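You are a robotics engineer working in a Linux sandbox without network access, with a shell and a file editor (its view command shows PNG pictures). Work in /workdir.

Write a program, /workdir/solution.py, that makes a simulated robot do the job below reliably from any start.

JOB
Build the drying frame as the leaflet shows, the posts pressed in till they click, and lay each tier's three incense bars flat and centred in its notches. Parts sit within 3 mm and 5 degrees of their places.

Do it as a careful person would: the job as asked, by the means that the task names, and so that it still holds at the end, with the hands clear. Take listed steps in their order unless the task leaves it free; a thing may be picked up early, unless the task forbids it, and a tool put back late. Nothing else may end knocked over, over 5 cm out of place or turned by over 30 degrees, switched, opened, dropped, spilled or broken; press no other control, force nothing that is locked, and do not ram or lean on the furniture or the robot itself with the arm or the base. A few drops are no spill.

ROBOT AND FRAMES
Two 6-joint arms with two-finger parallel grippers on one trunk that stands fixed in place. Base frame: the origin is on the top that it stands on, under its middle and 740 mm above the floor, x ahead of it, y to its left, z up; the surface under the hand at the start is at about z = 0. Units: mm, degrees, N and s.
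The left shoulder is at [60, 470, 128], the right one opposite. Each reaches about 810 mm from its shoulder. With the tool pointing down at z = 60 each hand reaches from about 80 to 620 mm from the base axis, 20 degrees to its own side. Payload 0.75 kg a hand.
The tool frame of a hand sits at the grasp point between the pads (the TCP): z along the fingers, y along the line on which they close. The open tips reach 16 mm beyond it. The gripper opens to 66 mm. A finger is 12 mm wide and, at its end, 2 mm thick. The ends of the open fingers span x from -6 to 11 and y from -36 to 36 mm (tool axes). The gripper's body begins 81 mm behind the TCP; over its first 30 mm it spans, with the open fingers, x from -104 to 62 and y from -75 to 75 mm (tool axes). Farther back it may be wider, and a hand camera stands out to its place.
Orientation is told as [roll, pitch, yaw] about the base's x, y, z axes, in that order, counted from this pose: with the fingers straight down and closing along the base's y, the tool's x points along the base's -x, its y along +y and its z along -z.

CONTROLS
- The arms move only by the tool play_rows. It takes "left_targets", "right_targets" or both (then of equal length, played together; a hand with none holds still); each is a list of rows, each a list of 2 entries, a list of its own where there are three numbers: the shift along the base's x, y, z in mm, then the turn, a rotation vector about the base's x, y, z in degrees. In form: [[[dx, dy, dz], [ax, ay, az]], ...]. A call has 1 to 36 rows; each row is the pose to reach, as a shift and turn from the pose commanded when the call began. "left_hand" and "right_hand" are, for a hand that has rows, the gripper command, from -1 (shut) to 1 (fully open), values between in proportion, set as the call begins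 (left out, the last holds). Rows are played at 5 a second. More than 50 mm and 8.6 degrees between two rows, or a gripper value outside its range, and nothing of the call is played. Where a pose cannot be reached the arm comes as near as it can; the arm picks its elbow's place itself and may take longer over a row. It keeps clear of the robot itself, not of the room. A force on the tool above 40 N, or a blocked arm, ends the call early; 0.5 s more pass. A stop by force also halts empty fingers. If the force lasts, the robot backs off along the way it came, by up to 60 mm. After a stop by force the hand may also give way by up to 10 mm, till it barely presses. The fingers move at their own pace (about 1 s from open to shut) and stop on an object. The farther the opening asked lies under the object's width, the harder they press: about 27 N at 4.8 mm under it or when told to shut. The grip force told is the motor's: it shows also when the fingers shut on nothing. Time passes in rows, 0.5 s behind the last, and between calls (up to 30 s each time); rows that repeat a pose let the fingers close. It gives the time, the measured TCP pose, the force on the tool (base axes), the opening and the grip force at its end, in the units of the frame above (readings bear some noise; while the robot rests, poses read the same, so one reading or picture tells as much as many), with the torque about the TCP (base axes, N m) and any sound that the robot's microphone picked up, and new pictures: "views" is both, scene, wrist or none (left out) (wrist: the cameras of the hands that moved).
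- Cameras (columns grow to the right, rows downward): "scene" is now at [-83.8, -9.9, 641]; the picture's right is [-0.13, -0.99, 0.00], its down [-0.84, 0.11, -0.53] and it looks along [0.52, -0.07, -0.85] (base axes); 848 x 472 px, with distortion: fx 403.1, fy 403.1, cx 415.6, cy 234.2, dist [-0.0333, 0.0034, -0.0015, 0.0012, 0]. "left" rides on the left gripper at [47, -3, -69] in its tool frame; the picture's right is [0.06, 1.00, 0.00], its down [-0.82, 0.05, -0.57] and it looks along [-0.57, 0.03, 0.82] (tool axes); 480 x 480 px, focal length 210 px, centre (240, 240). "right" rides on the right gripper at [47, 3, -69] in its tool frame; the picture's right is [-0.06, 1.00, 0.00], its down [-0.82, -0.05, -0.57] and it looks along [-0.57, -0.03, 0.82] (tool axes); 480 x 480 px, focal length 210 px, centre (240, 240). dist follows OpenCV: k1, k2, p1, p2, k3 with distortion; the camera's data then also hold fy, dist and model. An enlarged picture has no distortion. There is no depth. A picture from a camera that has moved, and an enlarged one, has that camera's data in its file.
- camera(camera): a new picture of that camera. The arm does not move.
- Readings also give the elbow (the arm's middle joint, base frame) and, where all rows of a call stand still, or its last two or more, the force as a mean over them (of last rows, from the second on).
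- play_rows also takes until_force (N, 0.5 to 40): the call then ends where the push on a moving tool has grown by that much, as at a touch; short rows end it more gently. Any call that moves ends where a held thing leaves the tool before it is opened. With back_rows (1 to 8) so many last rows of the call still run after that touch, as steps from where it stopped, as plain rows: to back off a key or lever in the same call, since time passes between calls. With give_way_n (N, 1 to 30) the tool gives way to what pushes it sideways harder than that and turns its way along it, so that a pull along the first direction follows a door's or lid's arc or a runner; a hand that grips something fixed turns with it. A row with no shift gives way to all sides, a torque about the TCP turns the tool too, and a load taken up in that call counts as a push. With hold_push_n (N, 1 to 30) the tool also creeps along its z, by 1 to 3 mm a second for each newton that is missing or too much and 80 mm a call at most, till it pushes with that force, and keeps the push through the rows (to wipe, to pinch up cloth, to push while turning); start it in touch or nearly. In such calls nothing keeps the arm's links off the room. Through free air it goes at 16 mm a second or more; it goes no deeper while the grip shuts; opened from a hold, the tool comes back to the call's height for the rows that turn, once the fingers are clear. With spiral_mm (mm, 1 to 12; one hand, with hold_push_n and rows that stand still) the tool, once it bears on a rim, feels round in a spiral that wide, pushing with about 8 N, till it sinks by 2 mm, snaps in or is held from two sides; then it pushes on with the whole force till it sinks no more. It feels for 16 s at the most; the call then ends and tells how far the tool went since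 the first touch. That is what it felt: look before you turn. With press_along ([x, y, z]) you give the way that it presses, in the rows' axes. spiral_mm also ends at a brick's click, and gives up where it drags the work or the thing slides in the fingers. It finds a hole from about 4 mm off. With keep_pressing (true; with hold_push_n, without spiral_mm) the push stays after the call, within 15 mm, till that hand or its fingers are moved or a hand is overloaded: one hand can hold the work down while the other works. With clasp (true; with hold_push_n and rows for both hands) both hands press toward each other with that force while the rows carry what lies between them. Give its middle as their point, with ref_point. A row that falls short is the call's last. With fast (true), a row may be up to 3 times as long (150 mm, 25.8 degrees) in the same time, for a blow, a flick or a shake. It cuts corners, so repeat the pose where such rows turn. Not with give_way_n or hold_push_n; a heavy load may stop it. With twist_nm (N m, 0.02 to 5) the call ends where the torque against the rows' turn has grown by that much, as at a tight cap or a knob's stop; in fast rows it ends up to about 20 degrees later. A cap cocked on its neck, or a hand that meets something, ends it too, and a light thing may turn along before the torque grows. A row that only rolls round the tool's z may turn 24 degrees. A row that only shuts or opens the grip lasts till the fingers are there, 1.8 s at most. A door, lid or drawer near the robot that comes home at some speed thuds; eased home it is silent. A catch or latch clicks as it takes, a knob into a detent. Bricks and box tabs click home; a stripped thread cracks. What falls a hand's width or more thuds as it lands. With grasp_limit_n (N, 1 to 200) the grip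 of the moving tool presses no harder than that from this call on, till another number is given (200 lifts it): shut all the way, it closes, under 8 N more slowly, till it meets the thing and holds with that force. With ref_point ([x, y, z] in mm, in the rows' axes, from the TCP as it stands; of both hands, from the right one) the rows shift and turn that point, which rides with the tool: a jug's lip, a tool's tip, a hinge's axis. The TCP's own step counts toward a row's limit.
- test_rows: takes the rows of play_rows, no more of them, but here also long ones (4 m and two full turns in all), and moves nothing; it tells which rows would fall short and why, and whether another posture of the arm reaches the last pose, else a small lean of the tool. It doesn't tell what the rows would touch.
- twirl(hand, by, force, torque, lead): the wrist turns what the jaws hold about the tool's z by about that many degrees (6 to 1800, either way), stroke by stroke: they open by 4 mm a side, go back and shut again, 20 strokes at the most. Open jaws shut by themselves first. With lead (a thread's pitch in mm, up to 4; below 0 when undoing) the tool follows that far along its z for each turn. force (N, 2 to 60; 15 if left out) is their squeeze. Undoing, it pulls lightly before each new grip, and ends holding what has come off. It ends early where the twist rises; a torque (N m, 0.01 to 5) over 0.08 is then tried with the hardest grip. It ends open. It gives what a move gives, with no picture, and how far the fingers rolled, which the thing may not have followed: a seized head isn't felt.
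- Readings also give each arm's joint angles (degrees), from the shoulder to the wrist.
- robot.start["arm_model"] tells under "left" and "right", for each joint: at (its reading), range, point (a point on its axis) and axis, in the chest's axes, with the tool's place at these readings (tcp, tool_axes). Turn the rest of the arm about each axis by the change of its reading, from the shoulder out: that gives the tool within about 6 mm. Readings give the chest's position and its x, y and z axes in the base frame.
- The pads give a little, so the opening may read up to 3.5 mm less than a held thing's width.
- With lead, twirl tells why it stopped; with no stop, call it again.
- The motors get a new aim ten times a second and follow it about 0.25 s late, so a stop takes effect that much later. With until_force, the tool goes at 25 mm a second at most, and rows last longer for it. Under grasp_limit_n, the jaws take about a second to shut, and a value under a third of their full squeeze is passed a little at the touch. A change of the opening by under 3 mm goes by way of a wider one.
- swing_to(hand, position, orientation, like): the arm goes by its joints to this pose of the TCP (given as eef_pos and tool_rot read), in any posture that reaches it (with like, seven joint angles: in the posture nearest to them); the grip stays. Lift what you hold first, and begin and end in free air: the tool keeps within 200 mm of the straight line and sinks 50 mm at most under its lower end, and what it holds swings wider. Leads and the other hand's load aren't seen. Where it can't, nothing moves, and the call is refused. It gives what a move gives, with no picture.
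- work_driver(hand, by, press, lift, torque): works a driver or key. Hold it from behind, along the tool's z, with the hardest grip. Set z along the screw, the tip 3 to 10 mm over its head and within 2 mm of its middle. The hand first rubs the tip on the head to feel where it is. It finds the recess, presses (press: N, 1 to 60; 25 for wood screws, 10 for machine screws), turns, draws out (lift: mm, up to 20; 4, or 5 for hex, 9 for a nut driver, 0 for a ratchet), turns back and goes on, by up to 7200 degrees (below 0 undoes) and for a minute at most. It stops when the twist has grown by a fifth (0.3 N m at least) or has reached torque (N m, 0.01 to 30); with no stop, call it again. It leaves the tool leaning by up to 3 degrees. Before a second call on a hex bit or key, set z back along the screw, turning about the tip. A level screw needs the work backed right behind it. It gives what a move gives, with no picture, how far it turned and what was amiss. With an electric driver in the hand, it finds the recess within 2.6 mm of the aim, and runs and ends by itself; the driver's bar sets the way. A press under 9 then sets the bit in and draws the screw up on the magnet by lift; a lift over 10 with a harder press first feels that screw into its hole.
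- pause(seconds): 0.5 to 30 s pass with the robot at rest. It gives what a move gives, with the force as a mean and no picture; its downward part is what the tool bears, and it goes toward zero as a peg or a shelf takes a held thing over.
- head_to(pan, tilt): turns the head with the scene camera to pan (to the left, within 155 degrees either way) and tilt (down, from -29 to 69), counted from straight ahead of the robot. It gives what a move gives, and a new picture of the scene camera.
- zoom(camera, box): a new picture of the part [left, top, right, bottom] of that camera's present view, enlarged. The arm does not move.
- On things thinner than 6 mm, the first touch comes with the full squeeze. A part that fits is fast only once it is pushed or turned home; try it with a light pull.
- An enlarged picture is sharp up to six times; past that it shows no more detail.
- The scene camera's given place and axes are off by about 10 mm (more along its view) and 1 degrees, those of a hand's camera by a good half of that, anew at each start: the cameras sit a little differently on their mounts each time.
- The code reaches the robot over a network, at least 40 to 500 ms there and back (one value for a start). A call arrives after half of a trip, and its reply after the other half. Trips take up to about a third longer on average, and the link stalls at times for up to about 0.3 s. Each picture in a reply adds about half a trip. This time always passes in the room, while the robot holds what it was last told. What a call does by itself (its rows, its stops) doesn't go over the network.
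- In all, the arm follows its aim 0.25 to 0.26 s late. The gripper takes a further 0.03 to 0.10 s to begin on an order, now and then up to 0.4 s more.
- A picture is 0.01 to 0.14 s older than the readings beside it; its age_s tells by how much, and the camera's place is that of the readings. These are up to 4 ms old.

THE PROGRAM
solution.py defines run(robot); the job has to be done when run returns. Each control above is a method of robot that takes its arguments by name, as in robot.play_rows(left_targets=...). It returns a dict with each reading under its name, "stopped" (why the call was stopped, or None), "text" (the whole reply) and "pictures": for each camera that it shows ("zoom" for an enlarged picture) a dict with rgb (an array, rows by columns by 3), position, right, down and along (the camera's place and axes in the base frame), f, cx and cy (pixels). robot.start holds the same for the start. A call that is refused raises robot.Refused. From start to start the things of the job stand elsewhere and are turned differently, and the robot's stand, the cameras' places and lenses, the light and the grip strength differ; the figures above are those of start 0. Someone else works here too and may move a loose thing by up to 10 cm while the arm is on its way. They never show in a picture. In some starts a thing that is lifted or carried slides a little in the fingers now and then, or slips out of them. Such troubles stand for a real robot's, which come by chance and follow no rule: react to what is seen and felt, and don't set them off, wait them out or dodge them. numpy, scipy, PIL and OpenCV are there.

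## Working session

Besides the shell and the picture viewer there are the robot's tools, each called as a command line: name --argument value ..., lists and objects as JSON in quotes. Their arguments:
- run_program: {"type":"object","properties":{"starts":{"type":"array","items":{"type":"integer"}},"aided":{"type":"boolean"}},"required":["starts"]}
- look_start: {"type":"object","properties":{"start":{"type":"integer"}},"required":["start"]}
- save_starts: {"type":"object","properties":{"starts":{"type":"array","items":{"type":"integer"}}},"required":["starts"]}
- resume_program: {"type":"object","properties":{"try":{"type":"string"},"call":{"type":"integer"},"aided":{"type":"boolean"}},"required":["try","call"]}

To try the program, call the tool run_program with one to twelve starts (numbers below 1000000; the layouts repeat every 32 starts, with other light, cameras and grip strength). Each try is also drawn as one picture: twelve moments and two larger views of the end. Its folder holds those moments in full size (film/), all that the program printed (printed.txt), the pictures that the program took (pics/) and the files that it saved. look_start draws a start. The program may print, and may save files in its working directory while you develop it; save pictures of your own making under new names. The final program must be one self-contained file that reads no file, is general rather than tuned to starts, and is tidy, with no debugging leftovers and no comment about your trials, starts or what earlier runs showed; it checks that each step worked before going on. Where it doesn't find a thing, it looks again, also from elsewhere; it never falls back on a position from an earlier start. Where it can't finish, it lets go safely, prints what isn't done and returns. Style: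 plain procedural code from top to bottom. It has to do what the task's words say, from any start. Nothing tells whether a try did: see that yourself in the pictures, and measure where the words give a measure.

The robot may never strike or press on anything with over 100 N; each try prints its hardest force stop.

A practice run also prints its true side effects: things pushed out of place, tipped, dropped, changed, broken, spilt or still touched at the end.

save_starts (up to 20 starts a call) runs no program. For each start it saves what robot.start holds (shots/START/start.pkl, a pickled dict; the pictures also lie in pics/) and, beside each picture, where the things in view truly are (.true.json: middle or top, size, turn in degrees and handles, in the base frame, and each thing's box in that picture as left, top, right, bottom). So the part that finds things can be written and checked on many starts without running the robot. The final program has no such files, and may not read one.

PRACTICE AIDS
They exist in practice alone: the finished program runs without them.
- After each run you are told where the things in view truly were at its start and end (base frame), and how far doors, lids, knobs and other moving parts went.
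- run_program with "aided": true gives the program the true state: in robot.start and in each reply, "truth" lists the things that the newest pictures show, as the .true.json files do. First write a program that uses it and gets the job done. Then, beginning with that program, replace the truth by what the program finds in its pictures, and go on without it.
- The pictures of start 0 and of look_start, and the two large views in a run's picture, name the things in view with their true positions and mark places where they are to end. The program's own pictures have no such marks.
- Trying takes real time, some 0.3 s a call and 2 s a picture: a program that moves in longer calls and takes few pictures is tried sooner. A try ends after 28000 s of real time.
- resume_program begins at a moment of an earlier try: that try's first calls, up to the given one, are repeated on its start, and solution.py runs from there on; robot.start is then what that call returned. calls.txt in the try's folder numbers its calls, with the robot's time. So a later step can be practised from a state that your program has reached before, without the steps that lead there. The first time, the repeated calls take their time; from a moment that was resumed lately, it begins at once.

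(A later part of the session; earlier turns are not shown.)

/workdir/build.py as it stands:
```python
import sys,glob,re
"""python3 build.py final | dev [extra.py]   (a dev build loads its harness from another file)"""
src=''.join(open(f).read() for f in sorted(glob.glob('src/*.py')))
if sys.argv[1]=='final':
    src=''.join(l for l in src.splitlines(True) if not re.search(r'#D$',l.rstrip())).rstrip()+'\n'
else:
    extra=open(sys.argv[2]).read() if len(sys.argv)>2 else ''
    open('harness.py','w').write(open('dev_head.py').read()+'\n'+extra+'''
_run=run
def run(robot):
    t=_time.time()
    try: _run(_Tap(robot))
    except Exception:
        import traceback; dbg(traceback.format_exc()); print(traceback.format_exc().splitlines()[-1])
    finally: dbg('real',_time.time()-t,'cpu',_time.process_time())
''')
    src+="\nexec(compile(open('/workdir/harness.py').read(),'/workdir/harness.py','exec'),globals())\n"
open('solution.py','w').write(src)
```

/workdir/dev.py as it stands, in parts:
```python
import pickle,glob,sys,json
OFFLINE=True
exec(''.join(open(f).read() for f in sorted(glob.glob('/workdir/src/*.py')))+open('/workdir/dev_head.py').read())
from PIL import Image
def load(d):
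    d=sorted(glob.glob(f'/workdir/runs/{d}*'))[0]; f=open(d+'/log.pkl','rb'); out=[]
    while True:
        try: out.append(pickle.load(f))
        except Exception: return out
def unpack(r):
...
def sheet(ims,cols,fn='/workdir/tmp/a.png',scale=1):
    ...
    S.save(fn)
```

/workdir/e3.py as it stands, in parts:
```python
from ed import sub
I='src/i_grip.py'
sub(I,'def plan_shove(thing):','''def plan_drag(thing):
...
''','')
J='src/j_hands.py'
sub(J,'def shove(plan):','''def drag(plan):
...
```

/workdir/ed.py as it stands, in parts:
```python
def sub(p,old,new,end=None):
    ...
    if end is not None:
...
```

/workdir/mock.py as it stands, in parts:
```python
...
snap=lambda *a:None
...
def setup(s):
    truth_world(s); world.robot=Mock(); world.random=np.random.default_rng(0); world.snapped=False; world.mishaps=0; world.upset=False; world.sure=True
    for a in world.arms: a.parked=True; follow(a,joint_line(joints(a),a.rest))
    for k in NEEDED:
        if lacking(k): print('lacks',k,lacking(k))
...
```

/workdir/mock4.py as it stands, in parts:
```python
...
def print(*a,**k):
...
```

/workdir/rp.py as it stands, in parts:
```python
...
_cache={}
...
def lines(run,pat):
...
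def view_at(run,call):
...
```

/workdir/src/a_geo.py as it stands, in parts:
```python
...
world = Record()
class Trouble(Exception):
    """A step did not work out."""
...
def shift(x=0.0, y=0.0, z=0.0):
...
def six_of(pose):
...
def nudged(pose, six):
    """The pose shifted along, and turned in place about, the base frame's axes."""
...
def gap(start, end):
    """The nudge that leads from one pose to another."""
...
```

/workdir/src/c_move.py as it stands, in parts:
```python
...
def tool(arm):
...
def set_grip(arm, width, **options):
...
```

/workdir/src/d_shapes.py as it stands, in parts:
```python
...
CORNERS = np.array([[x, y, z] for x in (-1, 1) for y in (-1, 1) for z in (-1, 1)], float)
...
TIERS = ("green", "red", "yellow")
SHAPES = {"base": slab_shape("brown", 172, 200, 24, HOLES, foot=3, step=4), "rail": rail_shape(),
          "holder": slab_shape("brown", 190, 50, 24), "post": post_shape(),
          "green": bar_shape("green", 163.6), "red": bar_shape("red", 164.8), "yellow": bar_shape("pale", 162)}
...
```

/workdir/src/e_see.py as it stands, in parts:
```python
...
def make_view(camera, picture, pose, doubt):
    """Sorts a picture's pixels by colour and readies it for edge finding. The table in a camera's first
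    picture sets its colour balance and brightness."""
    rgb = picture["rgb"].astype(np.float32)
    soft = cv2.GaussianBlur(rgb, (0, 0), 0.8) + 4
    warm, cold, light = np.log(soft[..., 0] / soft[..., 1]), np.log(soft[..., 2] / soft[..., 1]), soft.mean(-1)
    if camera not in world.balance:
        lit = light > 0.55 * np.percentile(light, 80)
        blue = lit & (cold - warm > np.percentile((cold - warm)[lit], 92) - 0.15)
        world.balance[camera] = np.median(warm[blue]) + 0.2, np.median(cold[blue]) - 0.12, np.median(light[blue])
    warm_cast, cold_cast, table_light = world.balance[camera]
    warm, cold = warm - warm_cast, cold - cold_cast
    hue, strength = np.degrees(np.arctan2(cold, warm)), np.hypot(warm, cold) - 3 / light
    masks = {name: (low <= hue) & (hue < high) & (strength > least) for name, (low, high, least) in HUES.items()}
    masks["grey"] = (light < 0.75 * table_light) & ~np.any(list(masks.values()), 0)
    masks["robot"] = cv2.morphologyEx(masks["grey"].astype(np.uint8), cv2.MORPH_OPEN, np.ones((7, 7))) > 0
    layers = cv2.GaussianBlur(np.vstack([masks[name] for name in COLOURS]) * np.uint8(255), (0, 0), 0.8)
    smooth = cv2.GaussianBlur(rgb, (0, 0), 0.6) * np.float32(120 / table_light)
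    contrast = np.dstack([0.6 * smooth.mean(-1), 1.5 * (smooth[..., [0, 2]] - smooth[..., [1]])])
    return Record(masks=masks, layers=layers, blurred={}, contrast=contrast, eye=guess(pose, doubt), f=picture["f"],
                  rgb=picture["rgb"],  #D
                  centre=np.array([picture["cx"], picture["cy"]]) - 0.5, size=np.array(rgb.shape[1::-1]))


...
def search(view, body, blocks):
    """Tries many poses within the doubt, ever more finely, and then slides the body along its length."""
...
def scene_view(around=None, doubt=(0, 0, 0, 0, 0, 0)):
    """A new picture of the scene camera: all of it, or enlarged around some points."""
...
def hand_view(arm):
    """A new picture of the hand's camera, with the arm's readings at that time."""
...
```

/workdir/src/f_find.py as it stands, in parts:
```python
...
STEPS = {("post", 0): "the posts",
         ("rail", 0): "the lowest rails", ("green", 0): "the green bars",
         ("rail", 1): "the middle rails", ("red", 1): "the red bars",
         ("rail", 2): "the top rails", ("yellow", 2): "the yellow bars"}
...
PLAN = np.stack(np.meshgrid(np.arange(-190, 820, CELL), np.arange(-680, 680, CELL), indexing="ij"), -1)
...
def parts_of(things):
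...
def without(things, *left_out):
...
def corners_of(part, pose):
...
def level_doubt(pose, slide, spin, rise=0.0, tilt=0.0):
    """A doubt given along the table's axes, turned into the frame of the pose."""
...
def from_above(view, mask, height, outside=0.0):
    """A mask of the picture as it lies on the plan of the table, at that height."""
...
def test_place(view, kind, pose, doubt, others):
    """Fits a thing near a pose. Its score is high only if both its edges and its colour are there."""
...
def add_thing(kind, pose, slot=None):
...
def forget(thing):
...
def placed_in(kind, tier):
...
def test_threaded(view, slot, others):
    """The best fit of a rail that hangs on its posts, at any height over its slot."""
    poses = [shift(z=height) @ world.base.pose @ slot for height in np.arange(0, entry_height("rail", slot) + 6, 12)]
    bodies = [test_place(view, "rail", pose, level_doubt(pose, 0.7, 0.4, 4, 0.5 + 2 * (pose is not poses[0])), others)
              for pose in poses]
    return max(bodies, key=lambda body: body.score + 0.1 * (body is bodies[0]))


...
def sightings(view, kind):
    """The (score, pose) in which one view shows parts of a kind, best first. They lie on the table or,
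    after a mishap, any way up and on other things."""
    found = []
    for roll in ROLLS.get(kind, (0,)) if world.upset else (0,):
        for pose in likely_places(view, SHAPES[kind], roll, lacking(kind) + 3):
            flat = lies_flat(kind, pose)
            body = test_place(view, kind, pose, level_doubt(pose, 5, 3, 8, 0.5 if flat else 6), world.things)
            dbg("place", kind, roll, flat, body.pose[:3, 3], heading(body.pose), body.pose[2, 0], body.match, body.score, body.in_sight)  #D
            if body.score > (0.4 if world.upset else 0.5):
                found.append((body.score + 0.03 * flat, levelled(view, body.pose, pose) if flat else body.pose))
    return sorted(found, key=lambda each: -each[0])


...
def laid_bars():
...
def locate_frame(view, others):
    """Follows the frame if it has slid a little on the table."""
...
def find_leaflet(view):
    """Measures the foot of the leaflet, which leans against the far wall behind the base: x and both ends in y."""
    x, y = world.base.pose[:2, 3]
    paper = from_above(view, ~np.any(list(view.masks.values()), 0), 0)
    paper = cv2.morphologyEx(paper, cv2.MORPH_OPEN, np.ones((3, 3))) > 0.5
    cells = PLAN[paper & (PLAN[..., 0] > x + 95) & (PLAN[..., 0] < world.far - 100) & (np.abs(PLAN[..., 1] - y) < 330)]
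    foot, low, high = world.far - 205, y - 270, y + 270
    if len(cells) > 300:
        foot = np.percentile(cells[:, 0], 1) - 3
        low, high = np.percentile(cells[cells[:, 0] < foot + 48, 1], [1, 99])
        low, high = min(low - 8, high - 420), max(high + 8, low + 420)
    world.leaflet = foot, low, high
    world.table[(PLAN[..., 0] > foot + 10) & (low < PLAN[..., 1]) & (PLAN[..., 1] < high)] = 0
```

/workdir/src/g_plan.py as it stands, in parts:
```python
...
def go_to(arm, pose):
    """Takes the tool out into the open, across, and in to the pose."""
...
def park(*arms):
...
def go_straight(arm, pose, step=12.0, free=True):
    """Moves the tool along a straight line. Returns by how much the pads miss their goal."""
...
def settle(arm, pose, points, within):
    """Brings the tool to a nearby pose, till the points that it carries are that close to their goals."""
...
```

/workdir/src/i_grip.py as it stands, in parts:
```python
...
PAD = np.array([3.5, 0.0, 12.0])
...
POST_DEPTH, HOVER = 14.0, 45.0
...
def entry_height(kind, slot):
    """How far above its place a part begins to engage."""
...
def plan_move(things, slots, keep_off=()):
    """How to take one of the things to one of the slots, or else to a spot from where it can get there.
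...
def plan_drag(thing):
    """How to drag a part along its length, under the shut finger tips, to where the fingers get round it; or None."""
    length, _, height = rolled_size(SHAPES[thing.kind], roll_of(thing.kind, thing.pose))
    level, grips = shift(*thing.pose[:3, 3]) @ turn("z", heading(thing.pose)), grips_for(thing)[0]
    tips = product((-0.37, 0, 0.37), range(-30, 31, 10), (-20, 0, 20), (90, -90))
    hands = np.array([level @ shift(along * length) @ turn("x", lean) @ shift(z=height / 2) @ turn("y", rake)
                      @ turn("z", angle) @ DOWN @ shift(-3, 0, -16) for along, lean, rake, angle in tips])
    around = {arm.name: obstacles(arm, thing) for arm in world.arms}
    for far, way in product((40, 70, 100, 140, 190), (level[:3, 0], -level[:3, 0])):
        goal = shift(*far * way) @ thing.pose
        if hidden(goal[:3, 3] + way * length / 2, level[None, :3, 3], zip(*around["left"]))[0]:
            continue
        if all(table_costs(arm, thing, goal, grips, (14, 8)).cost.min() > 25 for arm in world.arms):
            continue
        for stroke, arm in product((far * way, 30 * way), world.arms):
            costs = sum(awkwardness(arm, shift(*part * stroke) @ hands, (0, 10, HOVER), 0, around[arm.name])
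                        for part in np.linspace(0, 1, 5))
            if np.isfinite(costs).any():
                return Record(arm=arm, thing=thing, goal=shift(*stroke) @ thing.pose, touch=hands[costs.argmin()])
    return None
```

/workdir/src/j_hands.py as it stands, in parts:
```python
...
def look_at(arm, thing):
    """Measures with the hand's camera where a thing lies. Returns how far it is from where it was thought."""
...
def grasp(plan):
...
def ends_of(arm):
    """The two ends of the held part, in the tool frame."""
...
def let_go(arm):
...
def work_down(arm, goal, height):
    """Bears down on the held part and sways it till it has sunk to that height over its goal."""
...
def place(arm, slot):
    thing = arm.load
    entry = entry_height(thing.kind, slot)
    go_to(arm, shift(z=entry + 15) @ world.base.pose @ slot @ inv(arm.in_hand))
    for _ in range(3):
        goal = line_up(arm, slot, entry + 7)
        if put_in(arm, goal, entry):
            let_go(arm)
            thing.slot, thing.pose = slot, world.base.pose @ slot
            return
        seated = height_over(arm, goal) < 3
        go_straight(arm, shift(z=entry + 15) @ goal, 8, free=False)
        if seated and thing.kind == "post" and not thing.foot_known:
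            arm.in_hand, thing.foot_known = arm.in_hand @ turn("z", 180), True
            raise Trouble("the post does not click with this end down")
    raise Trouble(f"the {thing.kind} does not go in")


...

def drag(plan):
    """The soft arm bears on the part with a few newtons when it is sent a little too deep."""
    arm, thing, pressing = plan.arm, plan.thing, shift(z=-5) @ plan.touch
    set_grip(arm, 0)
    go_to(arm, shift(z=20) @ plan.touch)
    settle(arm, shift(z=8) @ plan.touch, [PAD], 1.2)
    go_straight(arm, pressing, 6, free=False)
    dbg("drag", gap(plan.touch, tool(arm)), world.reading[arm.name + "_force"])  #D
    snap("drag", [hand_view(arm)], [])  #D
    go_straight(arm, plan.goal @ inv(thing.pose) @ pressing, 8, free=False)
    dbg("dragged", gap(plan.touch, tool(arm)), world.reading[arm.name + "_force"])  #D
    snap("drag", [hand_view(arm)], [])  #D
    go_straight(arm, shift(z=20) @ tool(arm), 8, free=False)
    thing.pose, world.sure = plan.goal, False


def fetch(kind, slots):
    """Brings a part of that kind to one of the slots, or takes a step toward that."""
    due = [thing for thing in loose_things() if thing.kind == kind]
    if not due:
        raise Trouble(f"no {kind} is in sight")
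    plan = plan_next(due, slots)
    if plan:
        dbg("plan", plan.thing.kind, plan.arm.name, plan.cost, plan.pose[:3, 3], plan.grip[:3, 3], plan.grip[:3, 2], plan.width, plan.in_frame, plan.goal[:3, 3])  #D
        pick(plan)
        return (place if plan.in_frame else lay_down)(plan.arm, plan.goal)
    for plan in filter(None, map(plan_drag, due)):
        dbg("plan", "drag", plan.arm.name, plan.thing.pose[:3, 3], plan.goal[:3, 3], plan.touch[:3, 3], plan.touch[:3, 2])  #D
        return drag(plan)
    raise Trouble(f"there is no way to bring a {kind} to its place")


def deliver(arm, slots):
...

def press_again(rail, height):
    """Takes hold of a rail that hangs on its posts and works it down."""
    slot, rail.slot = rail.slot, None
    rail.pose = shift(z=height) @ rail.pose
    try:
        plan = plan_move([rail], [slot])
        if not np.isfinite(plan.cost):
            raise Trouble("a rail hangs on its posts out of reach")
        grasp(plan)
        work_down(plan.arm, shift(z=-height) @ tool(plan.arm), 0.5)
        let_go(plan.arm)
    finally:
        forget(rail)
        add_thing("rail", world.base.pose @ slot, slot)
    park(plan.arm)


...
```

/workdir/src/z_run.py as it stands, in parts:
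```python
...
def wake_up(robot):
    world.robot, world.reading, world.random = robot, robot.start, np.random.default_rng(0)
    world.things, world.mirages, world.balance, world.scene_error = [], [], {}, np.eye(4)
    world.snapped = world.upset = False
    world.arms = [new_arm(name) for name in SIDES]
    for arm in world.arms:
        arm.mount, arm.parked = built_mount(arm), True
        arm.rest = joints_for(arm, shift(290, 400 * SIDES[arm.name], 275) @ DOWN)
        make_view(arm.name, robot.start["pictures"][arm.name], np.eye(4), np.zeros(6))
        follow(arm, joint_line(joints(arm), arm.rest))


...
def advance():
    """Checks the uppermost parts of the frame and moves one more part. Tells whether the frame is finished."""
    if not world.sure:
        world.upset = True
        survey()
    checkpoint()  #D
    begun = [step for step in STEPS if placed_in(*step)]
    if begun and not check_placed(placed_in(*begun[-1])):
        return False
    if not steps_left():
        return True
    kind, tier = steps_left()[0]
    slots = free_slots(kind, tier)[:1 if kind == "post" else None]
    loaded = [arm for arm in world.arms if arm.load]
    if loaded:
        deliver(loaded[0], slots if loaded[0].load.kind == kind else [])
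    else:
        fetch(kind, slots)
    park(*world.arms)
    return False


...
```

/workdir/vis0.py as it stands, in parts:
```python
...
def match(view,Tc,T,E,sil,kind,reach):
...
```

View /workdir/tmp/a.png

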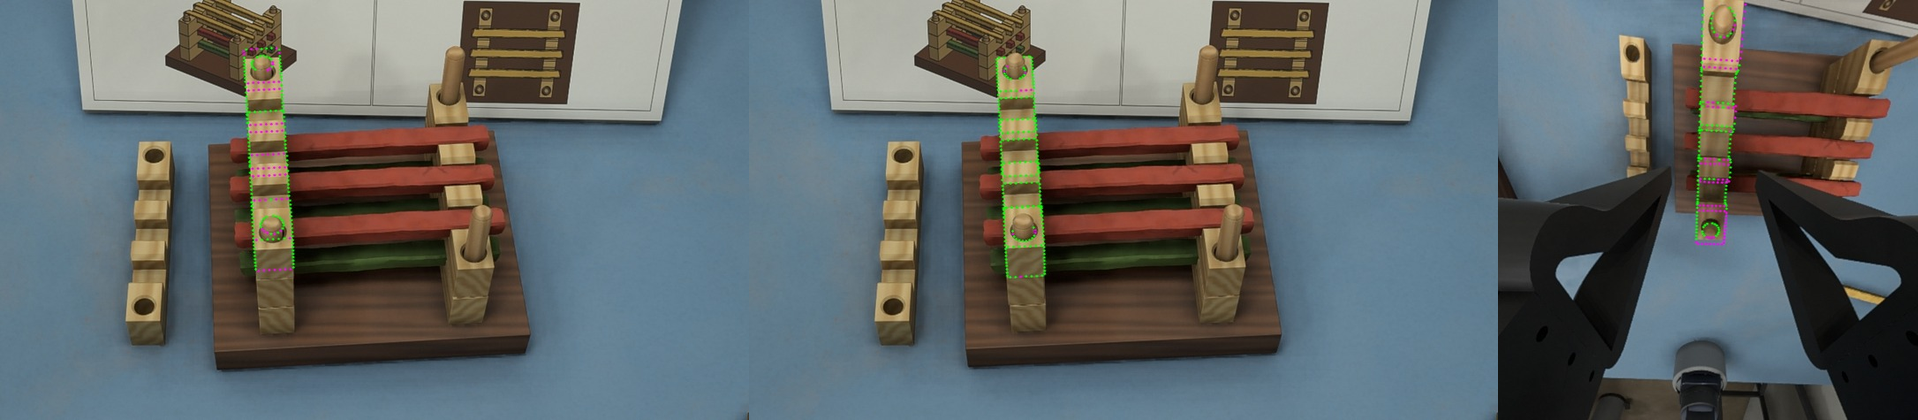

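```bash
cd /workdir && cat > t56.py <<'EOF'
import glob,re,numpy as np,sys
np.set_printoptions(precision=2,suppress=True,linewidth=200)
A={}
for f in sorted(sum([glob.glob(f'runs/{r}*/dbg.txt') for r in sys.argv[1:]],[])):
    last={}
    for l in open(f):
        m=re.match(r'\[(\d+) .*?\] placed (green|red|yellow) \[(.*?)\]',l)
        if m: last.setdefault(m[2],{}).setdefault(m[1],[]).append([float(x) for x in m[3].split()])
    for k,d in last.items():
        seen=0
        for c,v in d.items():
            if len(v)>=seen: A.setdefault(k,[]).append(v[-1])
            seen=len(v)
for k,v in A.items():
    v=np.array(v); r=np.hypot(v[:,0],v[:,1]); print(k,len(v),'mean',v.mean(0)[[0,1,5]],'sd',v.std(0)[[0,1,5]],'r',np.sort(r)[-8:])
EOF
python3 t56.py 025 018; cat t40.py | head -30
cat > t57.py <<'EOF'
exec(open('rp.py').read())
for c in (530,543,577):
    v,arm=view_at('025_start13',c)
    print(world.balance[arm.name]); 
    for y in (70,100,140,180,220,260,300): 
        x=int(np.interp(y,[60,315],[238,250])); p=v.rgb[y,x].astype(float)+4; w=np.log(p[0]/p[1])-world.balance[arm.name][0]; k=np.log(p[2]/p[1])-world.balance[arm.name][1]
        print(y,v.rgb[y,x],round(w,2),round(k,2),round(np.degrees(np.arctan2(k,w))),[n for n in v.masks if v.masks[n][y,x]])
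    print('paper',v.rgb[200,440],v.rgb[150,460]); break
v,_=view_at('025_start13',527); print(world.balance['scene'],v.rgb[20,100],v.rgb[60,200],v.rgb[220,430],v.rgb[440,700])
EOF
python3 t57.py
```

```text
green 44 mean [ 0.12 -0.12  0.1 ] sd [0.74 0.69 0.22] r [1.19 1.6  1.63 1.64 1.73 1.8  2.34 2.35]
red 39 mean [0.22 0.02 0.  ] sd [0.62 0.7  0.23] r [1.17 1.26 1.51 1.52 1.52 1.64 1.66 2.24]
yellow 47 mean [ 0.36  0.52 -0.02] sd [1.38 0.62 0.26] r [2.06 2.39 2.41 2.47 2.49 2.56 3.25 5.29]
exec(open('rp.py').read()); exec(open('truth18.py').read())
E={c:[] for c in TIERS}
for s,(b,rails,bars) in T18.items():
    run=f'018_start{s}'; mid=(np.mean(rails,0)*3+b[:2])/4; R=turn('z',b[2]+90)[:2,:2]
    tr=(np.array(bars)-mid)@R
    for tier,col in enumerate(TIERS):
        call=lines(run,'placed '+col)[-1][0]
        view,_=view_at(run,call)
        locate=guess(world.base.pose,[3,3,0,0,0,1],frame_parts()); fit([view],[locate],parts_of(laid_bars())); move_frame(locate.pose)
        for slot in slots_of(col,tier):
            pose=world.base.pose@slot; t=tr[3*tier:3*tier+3]; t=t[np.argmin(np.abs(t[:,0]-slot[0,3]))]-slot[:2,3]
            others=[x for x in frame_things() if norm(x.pose[:3,3]-pose[:3,3])>3]
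            r=[]
            for d in (0,-2,2,-4,4,-8,8):
                P=pose@shift(d)
                body=test_place(view,col,P,level_doubt(P,5,1.5,.2,.2),others); r.append(six_of(inv(pose)@body.pose)[0]-t[1])
            E[col].append(r)
            if np.abs(r).max()>1.1: print(s,col,'true %.1f'%t[1],np.round(r,1),body.score)
    del _cache[run]
for c in E: print(c,np.mean(E[c],0),np.std(E[c],0))
(np.float32(0.07886719), np.float32(-0.060344607), np.float32(167.26045))
70 [255 255 176] -0.08 -0.3 -105 ['green']
100 [255 255 191] -0.08 -0.22 -109 ['green']
140 [255 255 172] -0.08 -0.33 -104 ['green']
180 [255 254 141] -0.07 -0.52 -98 ['green']
220 [254 214 109] 0.09 -0.6 -81 ['pale']
260 [177 132  60] 0.21 -0.69 -73 ['pale']
300 [163 124  57] 0.19 -0.68 -75 ['pale']
paper [255 255 242] [255 255 247]
(np.float32(0.05635652), np.float32(-0.06846344), np.float32(153.07162)) [238 229 204] [138 108  72] [253 233 142] [253 220 122]
```

```bash
cd /workdir && for f in runs/025*/dbg.txt runs/018_start{6,7,8,10,12,14,15}/dbg.txt; do echo -n "$(dirname $f | cut -c6-) "; grep "placed yellow" $f | awk '{gsub(/[][]/," "); printf "%s:%.1f,%.1f ", $1,$5,$6}'; echo; done; awk -F'[][ ]' '$2>=584' runs/025_start13/dbg.txt | grep -E "aim frame|plan|MISHAP|look |shut" | cut -c1-170
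```

```text
025_start13 526:2.1,-0.1 624:2.5,0.6 650:1.4,1.2 673:1.4,1.1 673:1.6,1.2 698:0.3,-0.8 698:1.4,0.9 698:1.4,1.1 
025_start16 503:-0.0,-1.6 530:0.0,-1.6 530:0.2,-0.6 551:-0.0,-1.5 551:0.3,-0.6 551:0.7,0.8 
025_start17 481:0.9,0.4 508:0.8,-0.2 508:0.9,0.4 534:0.7,-0.2 534:0.9,0.5 534:2.4,0.7 535:0.8,-0.2 535:0.9,0.5 559:0.7,-0.8 559:1.0,-0.1 559:1.3,-0.9 
025_start18 
025_start19 475:1.8,0.7 500:1.8,0.7 500:0.1,0.4 523:0.0,-0.0 523:1.8,0.6 523:0.0,0.4 
025_start4 572:-0.3,1.0 597:-0.2,1.0 597:-0.7,0.0 620:-0.3,1.1 620:-0.7,0.1 620:0.1,0.4 
018_start6 496:0.1,0.6 522:-0.5,1.0 522:0.1,0.8 552:-0.3,0.4 552:-0.0,0.3 552:-3.2,-0.1 553:-0.3,0.4 553:-0.0,0.3 577:-0.3,0.5 577:0.0,0.3 577:0.0,0.9 
018_start7 468:-0.3,1.4 492:-0.8,-0.2 492:-0.3,0.7 516:-0.8,-0.3 516:1.2,-0.2 516:-0.3,0.6 
018_start8 517:0.0,1.5 543:0.0,1.5 543:2.4,0.7 544:0.1,1.5 569:0.1,1.5 569:5.3,0.0 570:0.1,1.5 594:0.1,1.3 594:0.8,1.1 618:0.0,1.1 618:0.8,0.9 618:-0.1,-0.7 
018_start10 487:0.8,0.6 511:1.0,0.6 511:-1.2,0.3 537:3.8,-0.4 538:0.9,0.5 538:-1.3,0.3 561:3.8,-0.7 562:0.9,0.5 562:-1.2,0.3 587:2.9,0.9 588:0.9,0.4 588:-1.3,0.1 622:-5.1,1.3 623:0.9,0.5 623:-1.4,0.3 647:2.2,-1.7 648:0.9,0.7 648:-1.4,0.5 671:-1.0,0.1 671:0.9,0.7 671:-1.4,0.4 
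018_start12 493:0.7,0.2 527:0.6,0.2 527:-0.2,0.4 552:0.6,0.2 552:-0.3,0.4 552:-0.1,0.4 
018_start14 497:0.1,0.6 520:-0.1,0.7 520:0.4,1.1 543:-0.1,0.8 543:0.2,-0.9 543:0.4,1.1 
018_start15 479:-0.2,0.6 507:-0.2,0.7 507:1.8,1.6 532:-0.1,0.5 532:-0.2,0.7 532:1.7,1.6 
[585 1419.8] plan yellow right 0.48 [405.84 -74.83 100.22] [10.49  0.   12.99] [-0.26  0.   -0.97] 39.00 True [-34.    0.   88.5]
[588 1430.6] look yellow [-1.03 -0.69  0.19  0.    0.02 -0.18] [0.79] [120.] 0.40 1.00
[588 1430.6] MISHAP the yellow is not where it was
[602 1475.0] plan yellow right 0.76 [406.09 -74.64  99.94] [ 1.04  0.   12.89] [-0.13  0.   -0.99] 39.00 True [ 0.   0.  88.5]
[605 1485.0] look yellow [-0.44 -0.99  0.23  0.07  0.02  0.07] [0.84] [120.] 0.53 1.00
[609 1494.0] shut 13.90 9.60 [-0.72  0.09 -0.92  0.05  0.15 -0.11]
[614 1502.1] aim frame [-0.2  -0.96  1.14  0.54  0.09  0.08] [0.93 0.71] [668. 456.] held [-1.3  -0.2   4.01  0.29 -0.19  0.26] [0.81 0.66] [100. 108.]
[617 1506.4] aim frame [-0.27 -0.93  1.06  0.52  0.1   0.06] [0.91 0.69] [615. 434.] held [-0.18  0.05  0.12  0.52  0.04  0.04] [0.78 0.74] [ 99. 105.]
[625 1521.3] plan yellow right 0.42 [440.3  -74.25 100.5 ] [ 2.49  0.   12.99] [-0.26  0.   -0.97] 39.00 True [-34.    0.   88.5]
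[628 1530.2] look yellow [ 0.06 -1.12  0.11  0.07  0.02  0.24] [0.76] [121.] 0.43 1.00
[633 1540.3] shut 14.00 9.20 [-0.12 -0.3  -1.95 -0.08  0.22 -0.22]
[638 1548.2] aim frame [-0.08 -0.46  1.21  0.51  0.01  0.1 ] [0.91 0.7 ] [543. 387.] held [-1.34 -0.37  3.56  0.65  0.6   0.47] [0.75 0.63] [ 97. 110.]
[641 1552.8] aim frame [-0.12 -0.43  1.14  0.57  0.02  0.1 ] [0.91 0.7 ] [549. 370.] held [-0.49  0.04  0.    0.62 -0.18 -0.26] [0.82 0.61] [ 95. 109.]
[650 1571.0] plan yellow right 0.67 [ 325.01 -289.4     5.5 ] [10.49  0.   12.99] [-0.26  0.   -0.97] 39.00 True [34.   0.  88.5]
[653 1579.8] look yellow [-3.63  1.87  0.03  0.03 -0.    0.33] [0.93] [122.] 0.79 1.00
[657 1588.6] shut 13.90 10.50 [-0.43 -1.04 -0.51  0.08 -0.    0.1 ]
[662 1599.4] aim frame [-0.22 -1.47  1.08  0.33  0.15 -0.1 ] [0.92 0.63] [653. 320.] held [-0.61  0.11  0.26  0.03 -0.22 -0.19] [0.8  0.64] [112. 106.]
[666 1606.0] aim frame [-0.26 -1.49  1.19  0.37  0.14 -0.06] [0.92 0.64] [648. 308.] held [-0.46 -0.34  0.26  0.21  0.26  0.38] [0.82 0.7 ] [110. 106.]
[673 1622.0] plan yellow right 1.96 [262.43 -48.49   5.5 ] [ 7.5  0.  12.5] [ 0.  0. -1.] 39.00 True [ 0.   0.  88.5]
[676 1630.8] look yellow [-0.63  4.31  0.15  0.03  0.    0.69] [0.98] [114.] 0.98 1.00
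[680 1639.5] shut 13.80 9.70 [ 1.08 -0.45  0.78  0.11 -0.27  0.13]
[685 1652.1] aim frame [-0.63 -0.91  1.05  0.48  0.25  0.  ] [0.91 0.7 ] [583. 315.] held [-2.38  0.36  1.7   0.78 -0.08 -0.3 ] [0.71 0.84] [110. 100.]
[691 1662.2] aim frame [-0.66 -0.99  1.06  0.37  0.24 -0.05] [0.91 0.73] [563. 328.] held [-0.43 -0.02  0.13  0.67 -0.17  0.  ] [0.86 0.79] [110. 102.]
```

```bash
cd /workdir && cat > t58.py <<'EOF'
import glob,re,numpy as np,sys
np.set_printoptions(precision=1,suppress=True,linewidth=200)
A={}
num=lambda s:[float(x) for x in s.split()]
for f in sorted(sum([glob.glob(f'runs/{r}*/dbg.txt') for r in sys.argv[1:]],[])):
    cur=None; prev=[]; L=open(f).read().splitlines()
    for i,l in enumerate(L):
        m=re.search(r'plan (\w+) (\w+) \S+ \[(.*?)\] .* True \[(.*?)\]',l)
        if m: cur=dict(k=m[1],high=num(m[3])[2]>20,d=0,g=num(m[4])[0],f=f[5:16]) if m[1] in('green','red','yellow') else None
        if 'MISHAP' in l: cur=None
        if not cur: continue
        m=re.search(r'\] load (.*)',l)
        if m:
            o=[re.findall(r'\[(.*?)\]',p)+[p.split()[-1]] for p in m[1].split('|')[:3]]
        m=re.search(r'aim frame .* held \[(.*?)\]',l)
        if m: cur['d']+=num(m[1])[0]
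        m=re.match(r'\[(\d+) .*?\] placed (green|red|yellow) \[(.*?)\]',l)
        if m:
            grp=[num(re.search(r'placed \w+ \[(.*?)\]',x)[1]) for x in L[i:i+3] if x.startswith(f'[{m[1]} ') and 'placed '+m[2] in x]
            old=[x for x in L[:i] if 'placed '+m[2] in x][-2:]; old=[num(re.search(r'placed \w+ \[(.*?)\]',x)[1]) for x in old]
            new=max(grp,key=lambda g:min([abs(g[0]-o[0])+abs(g[1]-o[1]) for o in old] or [0]))
            A.setdefault((cur['k'],cur['high']),[]).append((new[0],cur['d'],new[0]+cur['d'])); cur=None
for k,v in A.items():
    v=np.array(v); print(k,len(v),'rms placed, vision change, without vision',np.sqrt((v**2).mean(0)), 'mean',v.mean(0))
    if k[0]=='yellow': print(v.T)
EOF
python3 t58.py 025 018
```

```text
('green', False) 39 rms placed, vision change, without vision [0.7 1.4 1.7] mean [-0. -0. -0.]
('red', False) 39 rms placed, vision change, without vision [0.7 1.3 1.3] mean [ 0.  -0.2 -0.1]
('yellow', False) 36 rms placed, vision change, without vision [1.3 1.1 1.5] mean [0.4 0.1 0.5]
[[ 0.8 -1.2  3.8  0.7 -0.2 -0.3  0.1  0.4  0.2 -0.2  1.8 -0.1  0.1 -0.5 -3.2 -0.3 -0.8  1.2  0.   2.4 -0.1  2.1  1.6  0.3 -0.   0.2  0.7  0.9  0.8  2.4  1.8  0.1  0.  -0.3 -0.7  0.1]
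 [ 0.8 -0.3 -1.2 -0.2  3.2  1.3  0.5  0.   0.5 -0.3 -1.7  1.9 -0.2  0.9 -0.1  0.2  0.2  1.9  0.6 -0.7  1.3 -1.8 -1.1 -2.8 -1.1 -0.1 -1.1 -0.5  1.2  0.8 -0.9 -0.3  0.6  0.5  0.3  0.2]
 [ 1.6 -1.5  2.6  0.5  3.   1.1  0.6  0.4  0.8 -0.5  0.1  1.9 -0.   0.4 -3.3 -0.1 -0.5  3.   0.7  1.6  1.1  0.2  0.5 -2.5 -1.1  0.1 -0.4  0.4  2.   3.2  0.9 -0.1  0.6  0.2 -0.4  0.3]]
('yellow', True) 11 rms placed, vision change, without vision [2.9 1.5 2.6] mean [ 1.3 -1.   0.3]
[[ 3.8  2.9 -5.1  2.2 -1.   0.   5.3  0.8  2.5  1.4  1.3]
 [-1.3 -1.2 -0.8 -2.7 -1.2  1.  -1.6 -1.3 -1.5 -1.8  1.5]
 [ 2.5  1.8 -6.  -0.5 -2.3  1.   3.7 -0.4  1.  -0.4  2.8]]
```

```bash
cd /workdir && cat > tmp/e.py <<'EOF'
from ed import sub
sub('src/f_find.py','    paper = from_above(view, ~np.any','''    paper = from_above(view, ~np.any(list(view.masks.values()), 0), 0)
    paper = cv2.morphologyEx(paper, cv2.MORPH_OPEN, np.ones((3, 3))) > 0.5
    paper &= (PLAN[..., 0] > x + 95) & (PLAN[..., 0] < world.far - 100) & (np.abs(PLAN[..., 1] - y) < 330)
    patches = cv2.connectedComponents(paper.astype(np.uint8))[1]
    cells = PLAN[paper & (patches == np.bincount(patches[paper], minlength=1).argmax())]
''',end='    foot, low, high = world.far - 205')
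sub('src/f_find.py','if body.score > (0.4 if world.upset else 0.5):','if body.score > 0.4 if world.upset else min(body.score, body.in_sight) > 0.5:')
sub('src/e_see.py','''    masks = {name: (low <= hue)''','''    glaring = rgb[..., 0] > 248
    hue, strength = np.where(glaring, hue.clip(-90), hue), strength * (1 + 0.4 * glaring)
    masks = {name: (low <= hue)''')
sub('src/e_see.py','''    picture sets its colour balance and brightness."""''','''    picture sets its colour balance and brightness. Where red is overexposed, yellow would pass for green."""''')
sub('src/f_find.py','    poses = [shift(z=height) @ world.base.pose @ slot for height in np.arange(0, entry','''    home = world.base.pose @ slot
    bodies = [test_place(view, "rail", home, level_doubt(home, 0.7, 0.4, 1, 0.5), others)]
    bodies += [test_place(view, "rail", shift(z=height) @ home, level_doubt(home, 0.7, 0.4, 4, 2.5), others)
               for height in np.arange(6, entry_height("rail", slot) + 6, 12)]
''',end='    return max(bodies, key=lambda body: body.score + 0.1')
sub('src/j_hands.py','def press_again(rail, height):','''def put_right(thing, found):
    """Takes hold of a part that sits in the frame but not quite in its place, and moves it by what it is off."""
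    slot, correction = thing.slot, gap(found, thing.pose)
    thing.slot, thing.pose = None, found
    world.corrections += 1
    try:
        plan = plan_move([thing], [slot])
        if not np.isfinite(plan.cost):
            raise Trouble(f"a {thing.kind} that is not quite in its place is out of reach")
        grasp(plan)
        goal = nudged(thing.pose, correction) @ inv(plan.arm.in_hand)
        if thing.kind == "rail":
            work_down(plan.arm, goal, 0.5)
        else:
            settle(plan.arm, shift(z=0.5) @ goal, ends_of(plan.arm), 0.7)
        dbg("put right", correction, gap(goal, tool(plan.arm)))  #D
    finally:
        for arm in [arm for arm in world.arms if arm.load is thing]:
            let_go(arm)
        forget(thing)
        add_thing(thing.kind, world.base.pose @ slot, slot)
    park(plan.arm)


def measure_placed(view, thing):
    others = without(world.things, thing)
    if thing.kind == "rail":
        return test_threaded(view, thing.slot, others)
    doubt = (1, 0, 2, 0.5) if thing.kind == "post" else (5, 1.5, 0.2, 0.2)
    return test_place(view, thing.kind, thing.pose, level_doubt(thing.pose, *doubt), others)


def check_placed():
    """Measures the uppermost parts of the frame, and the bars under its uppermost rails, and sees to the first
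    that is amiss. Tells whether all is well."""
    view = scene_view(corners_of(SHAPES["base"], shift(z=30) @ world.base.pose) + CORNERS * [0, 0, 50])
    locate_frame(view, parts_of(laid_bars()))
    begun = [placed_in(*step) for step in STEPS if placed_in(*step)]
    uppermost = begun[-1] if begun else []
    covered = begun[-2] if len(begun) > 2 and uppermost[0].kind == "rail" else []
    for thing in uppermost + covered:
        body, on_top = measure_placed(view, thing), thing.kind == uppermost[0].kind
        along, across, up, _, _, askew = six_of(inv(thing.pose) @ body.pose)
        dbg("placed", thing.kind, six_of(inv(thing.pose) @ body.pose), body.match, body.shown, body.score, body.in_sight)  #D
        snap("placed", [view], [body])  #D
        if on_top and thing.kind != "post" and body.score < 0.3:
            forget(thing)
            raise Trouble(f"a {thing.kind} is not in its place")
        if on_top and thing.kind in TIERS and (abs(along) > 10 or abs(across) > 3.5 or abs(askew) > 3):
            thing.slot, thing.pose = None, body.pose
            return False
        off_centre = np.hypot(along, across) > min(2.1 + 0.2 * world.corrections + 0.3 * (not on_top), 3)
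        if thing.kind == "rail" and up > 2.5 or thing.kind in TIERS and off_centre and (on_top or body.score > 0.6):
            put_right(thing, body.pose)
            return False
    return True


''',end='')
sub('src/j_hands.py','''            thing.slot, thing.pose = slot, world.base.pose @ slot
''','''            thing.slot, thing.pose, world.corrections = slot, world.base.pose @ slot, 0
''')
sub('src/z_run.py','''    begun = [step for step in STEPS if placed_in(*step)]
    if begun and not check_placed(placed_in(*begun[-1])):
''','''    if not check_placed():
''')
sub('src/z_run.py','''    world.snapped = world.upset = False
''','''    world.snapped, world.upset, world.corrections = False, False, 0
''')
sub('src/j_hands.py','def drag(plan):','''def drag(plan):
    """The soft arm bears on the part with a few newtons when it is sent a little too deep."""
    arm, thing = plan.arm, plan.thing
    set_grip(arm, 0)
    go_to(arm, shift(z=HOVER) @ thing.pose @ plan.touch)
    look_at(arm, thing)
    touch = thing.pose @ plan.touch
    settle(arm, shift(z=8) @ touch, [PAD], 1.2)
    go_straight(arm, shift(z=-5) @ touch, 6, free=False)
    dbg("drag", gap(touch, tool(arm)), world.reading[arm.name + "_force"])  #D
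    snap("drag", [hand_view(arm)], [])  #D
    go_straight(arm, shift(*plan.stroke[:2], -5) @ touch, 8, free=False)
    dbg("dragged", gap(touch, tool(arm)), world.reading[arm.name + "_force"])  #D
    snap("drag", [hand_view(arm)], [])  #D
    go_straight(arm, shift(z=20) @ tool(arm), 8, free=False)
    thing.pose, world.sure = shift(*plan.stroke) @ thing.pose, False


''',end='def fetch(')
sub('src/j_hands.py','plan.thing.pose[:3, 3], plan.goal[:3, 3], plan.touch','plan.thing.pose[:3, 3], plan.stroke, plan.touch')
sub('src/i_grip.py','goal=shift(*stroke) @ thing.pose, touch=hands[costs.argmin()])','stroke=stroke, touch=inv(thing.pose) @ hands[costs.argmin()])')
sub('src/j_hands.py','''        return drag(plan)
''','''        return drag(plan)
    for thing in due:
        forget(thing)
''')
sub('mock.py','world.mishaps=0;','world.mishaps=0; world.corrections=0;')
EOF
PYTHONPATH=. python3 tmp/e.py; python3 build.py final; python3 lint.py x | tail -3
cat > t59.py <<'EOF'
exec(open('rp.py').read())
def dbg(*a): pass
# bars measured under rails, against their last measurement while still open; rails' heights
D=[]
for run in sys.argv[1:]:
    last={}
    calls=sorted({c for c,l in lines(run,r'placed (rail|green|red)')})
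    for c in calls:
        v,_=view_at(run,c); locate_frame(v,parts_of(laid_bars()))
        begun=[placed_in(*s) for s in STEPS if placed_in(*s)]; top=begun[-1]
        for t in top+(begun[-2] if len(begun)>2 and top[0].kind=='rail' else []):
            if t.kind in('post','yellow'): continue
            b=measure_placed(v,t); o=six_of(inv(t.pose)@b.pose); key=tuple(t.slot[:3,3])
            if t.kind=='rail':
                if abs(o[2])>1.3 or b.score<0.7: print(run,c,'rail',o[2].round(1),round(b.score,2))
            elif t.kind==top[0].kind: last[key]=o
            elif key in last:
                d=(o-last[key])[[0,1,5]]; D.append(np.r_[d,b.score])
                if np.abs(d).max()>0.8 or b.score<0.6: print(run,c,t.kind,key[0],len(top),last[key][:2],o[:2],round(b.score,2))
    del _cache[run]
D=np.array(D); print(len(D),D.mean(0),D.std(0))
EOF
timeout 560 python3 t59.py 025_start4 025_start13 025_start16 025_start17 025_start18 025_start19
```

```text
undefined set()
unused {'run'}
long []
025_start4 490 red 0.0 1 [-1.4   1.97] [-3.22  1.89] 0.98
025_start4 490 red -34.0 1 [-0.21 -0.15] [ 1.78 -0.38] 0.92
025_start4 490 red 34.0 1 [-0.26  0.14] [-2.16  0.01] 0.84
025_start4 507 red 0.0 1 [-1.4   1.97] [-3.39  1.98] 0.98
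025_start4 507 red -34.0 1 [-0.21 -0.15] [ 1.86 -0.46] 0.92
025_start4 507 red 34.0 1 [-0.26  0.14] [-2.31  0.11] 0.85
025_start4 527 red 0.0 1 [-1.4   1.97] [-3.37  1.98] 0.99
025_start4 527 red -34.0 1 [-0.21 -0.15] [ 1.85 -0.45] 0.92
025_start4 527 red 34.0 1 [-0.26  0.14] [-2.3   0.11] 0.85
025_start4 549 red 0.0 2 [-1.4   1.97] [-3.16  1.84] 0.91
025_start4 549 red -34.0 2 [-0.21 -0.15] [ 1.7  -0.35] 0.94
025_start4 549 red 34.0 2 [-0.26  0.14] [-2.13  0.02] 0.84
025_start13 334 green -34.0 1 [ 0.05 -0.27] [ 0.86 -0.33] 0.81
025_start13 334 green 34.0 1 [-0.12 -0.83] [-1.02 -0.8 ] 0.94
025_start13 356 green -34.0 2 [ 0.05 -0.27] [ 0.92 -0.29] 0.88
025_start13 356 green 34.0 2 [-0.12 -0.83] [-0.99 -0.8 ] 0.87
025_start13 527 red 0.0 2 [0.76 0.18] [0.76 0.3 ] 0.0
025_start13 540 red 0.0 2 [0.76 0.18] [0.87 0.29] 0.0
025_start13 559 red 0.0 2 [0.76 0.18] [0.83 0.29] 0.0
025_start13 574 red 0.0 2 [0.76 0.18] [0.88 0.29] 0.0
025_start13 585 red 0.0 2 [0.76 0.18] [0.85 0.28] 0.0
025_start13 602 red 0.0 2 [0.76 0.18] [0.81 0.3 ] 0.0
025_start13 625 red 34.0 2 [ 0.28 -0.21] [ 0.14 -0.27] 0.0
025_start19 324 green -34.0 2 [ 0.32 -0.29] [ 0.16 -0.16] 0.56
132 [-0.11 -0.06  0.01  0.84] [0.61 0.13 0.17 0.22]
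```

```bash
cd /workdir; ls; ls runs | tail -8; wc -l src/*.py solution.py; python3 lint.py x | tail
```

```text
body.py
build.py
cmp.py
dev.py
dev_head.py
e1.py
e2.py
e3.py
ed.py
explib.py
geo0.py
harness.py
inject.py
kin0.py
lint.py
mk.sh
mock.py
mock2.py
mock3.py
mock4.py
old
pics
rp.py
runs
sheet.py
shots
solution.py
src
start0
t1.py
t10.py
t11.py
t12.py
t13.py
t14.py
t15.py
t16.py
t17.py
t18.py
t19.py
t2.py
t20.py
t21.py
t22.py
t23.py
t24.py
t25.py
t26.py
t27.py
t28.py
t29.py
t3.py
t30.py
t31.py
t32.py
t33.py
t34.py
t35.py
t36.py
t37.py
t38.py
t39.py
t4.py
t40.py
t41.py
t42.py
t43.py
t44.py
t45.py
t46.py
t47.py
t48.py
t49.py
t5.py
t50.py
t51.py
t52.py
t53.py
t54.py
t55.py
t56.py
t57.py
t58.py
t59.py
t6.py
t7.py
t8.py
t9.py
tmp
truth18.py
v.py
vis0.py
024_start11
024_start9
025_start13
025_start16
025_start17
025_start18
025_start19
025_start4
    77 src/a_geo.py
    79 src/b_kin.py
   136 src/c_move.py
   107 src/d_shapes.py
   238 src/e_see.py
   450 src/f_find.py
   199 src/g_plan.py
   119 src/h_cal.py
   231 src/i_grip.py
   325 src/j_hands.py
   166 src/z_run.py
  2086 solution.py
  4213 total
unused local free_spots size
unused local plan_move grips
unused local plan_move spot
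unused local plan_move stops
unused local plan_drag height
unused local put_in miss
unused local put_aside part
undefined set()
unused {'run'}
long []
```

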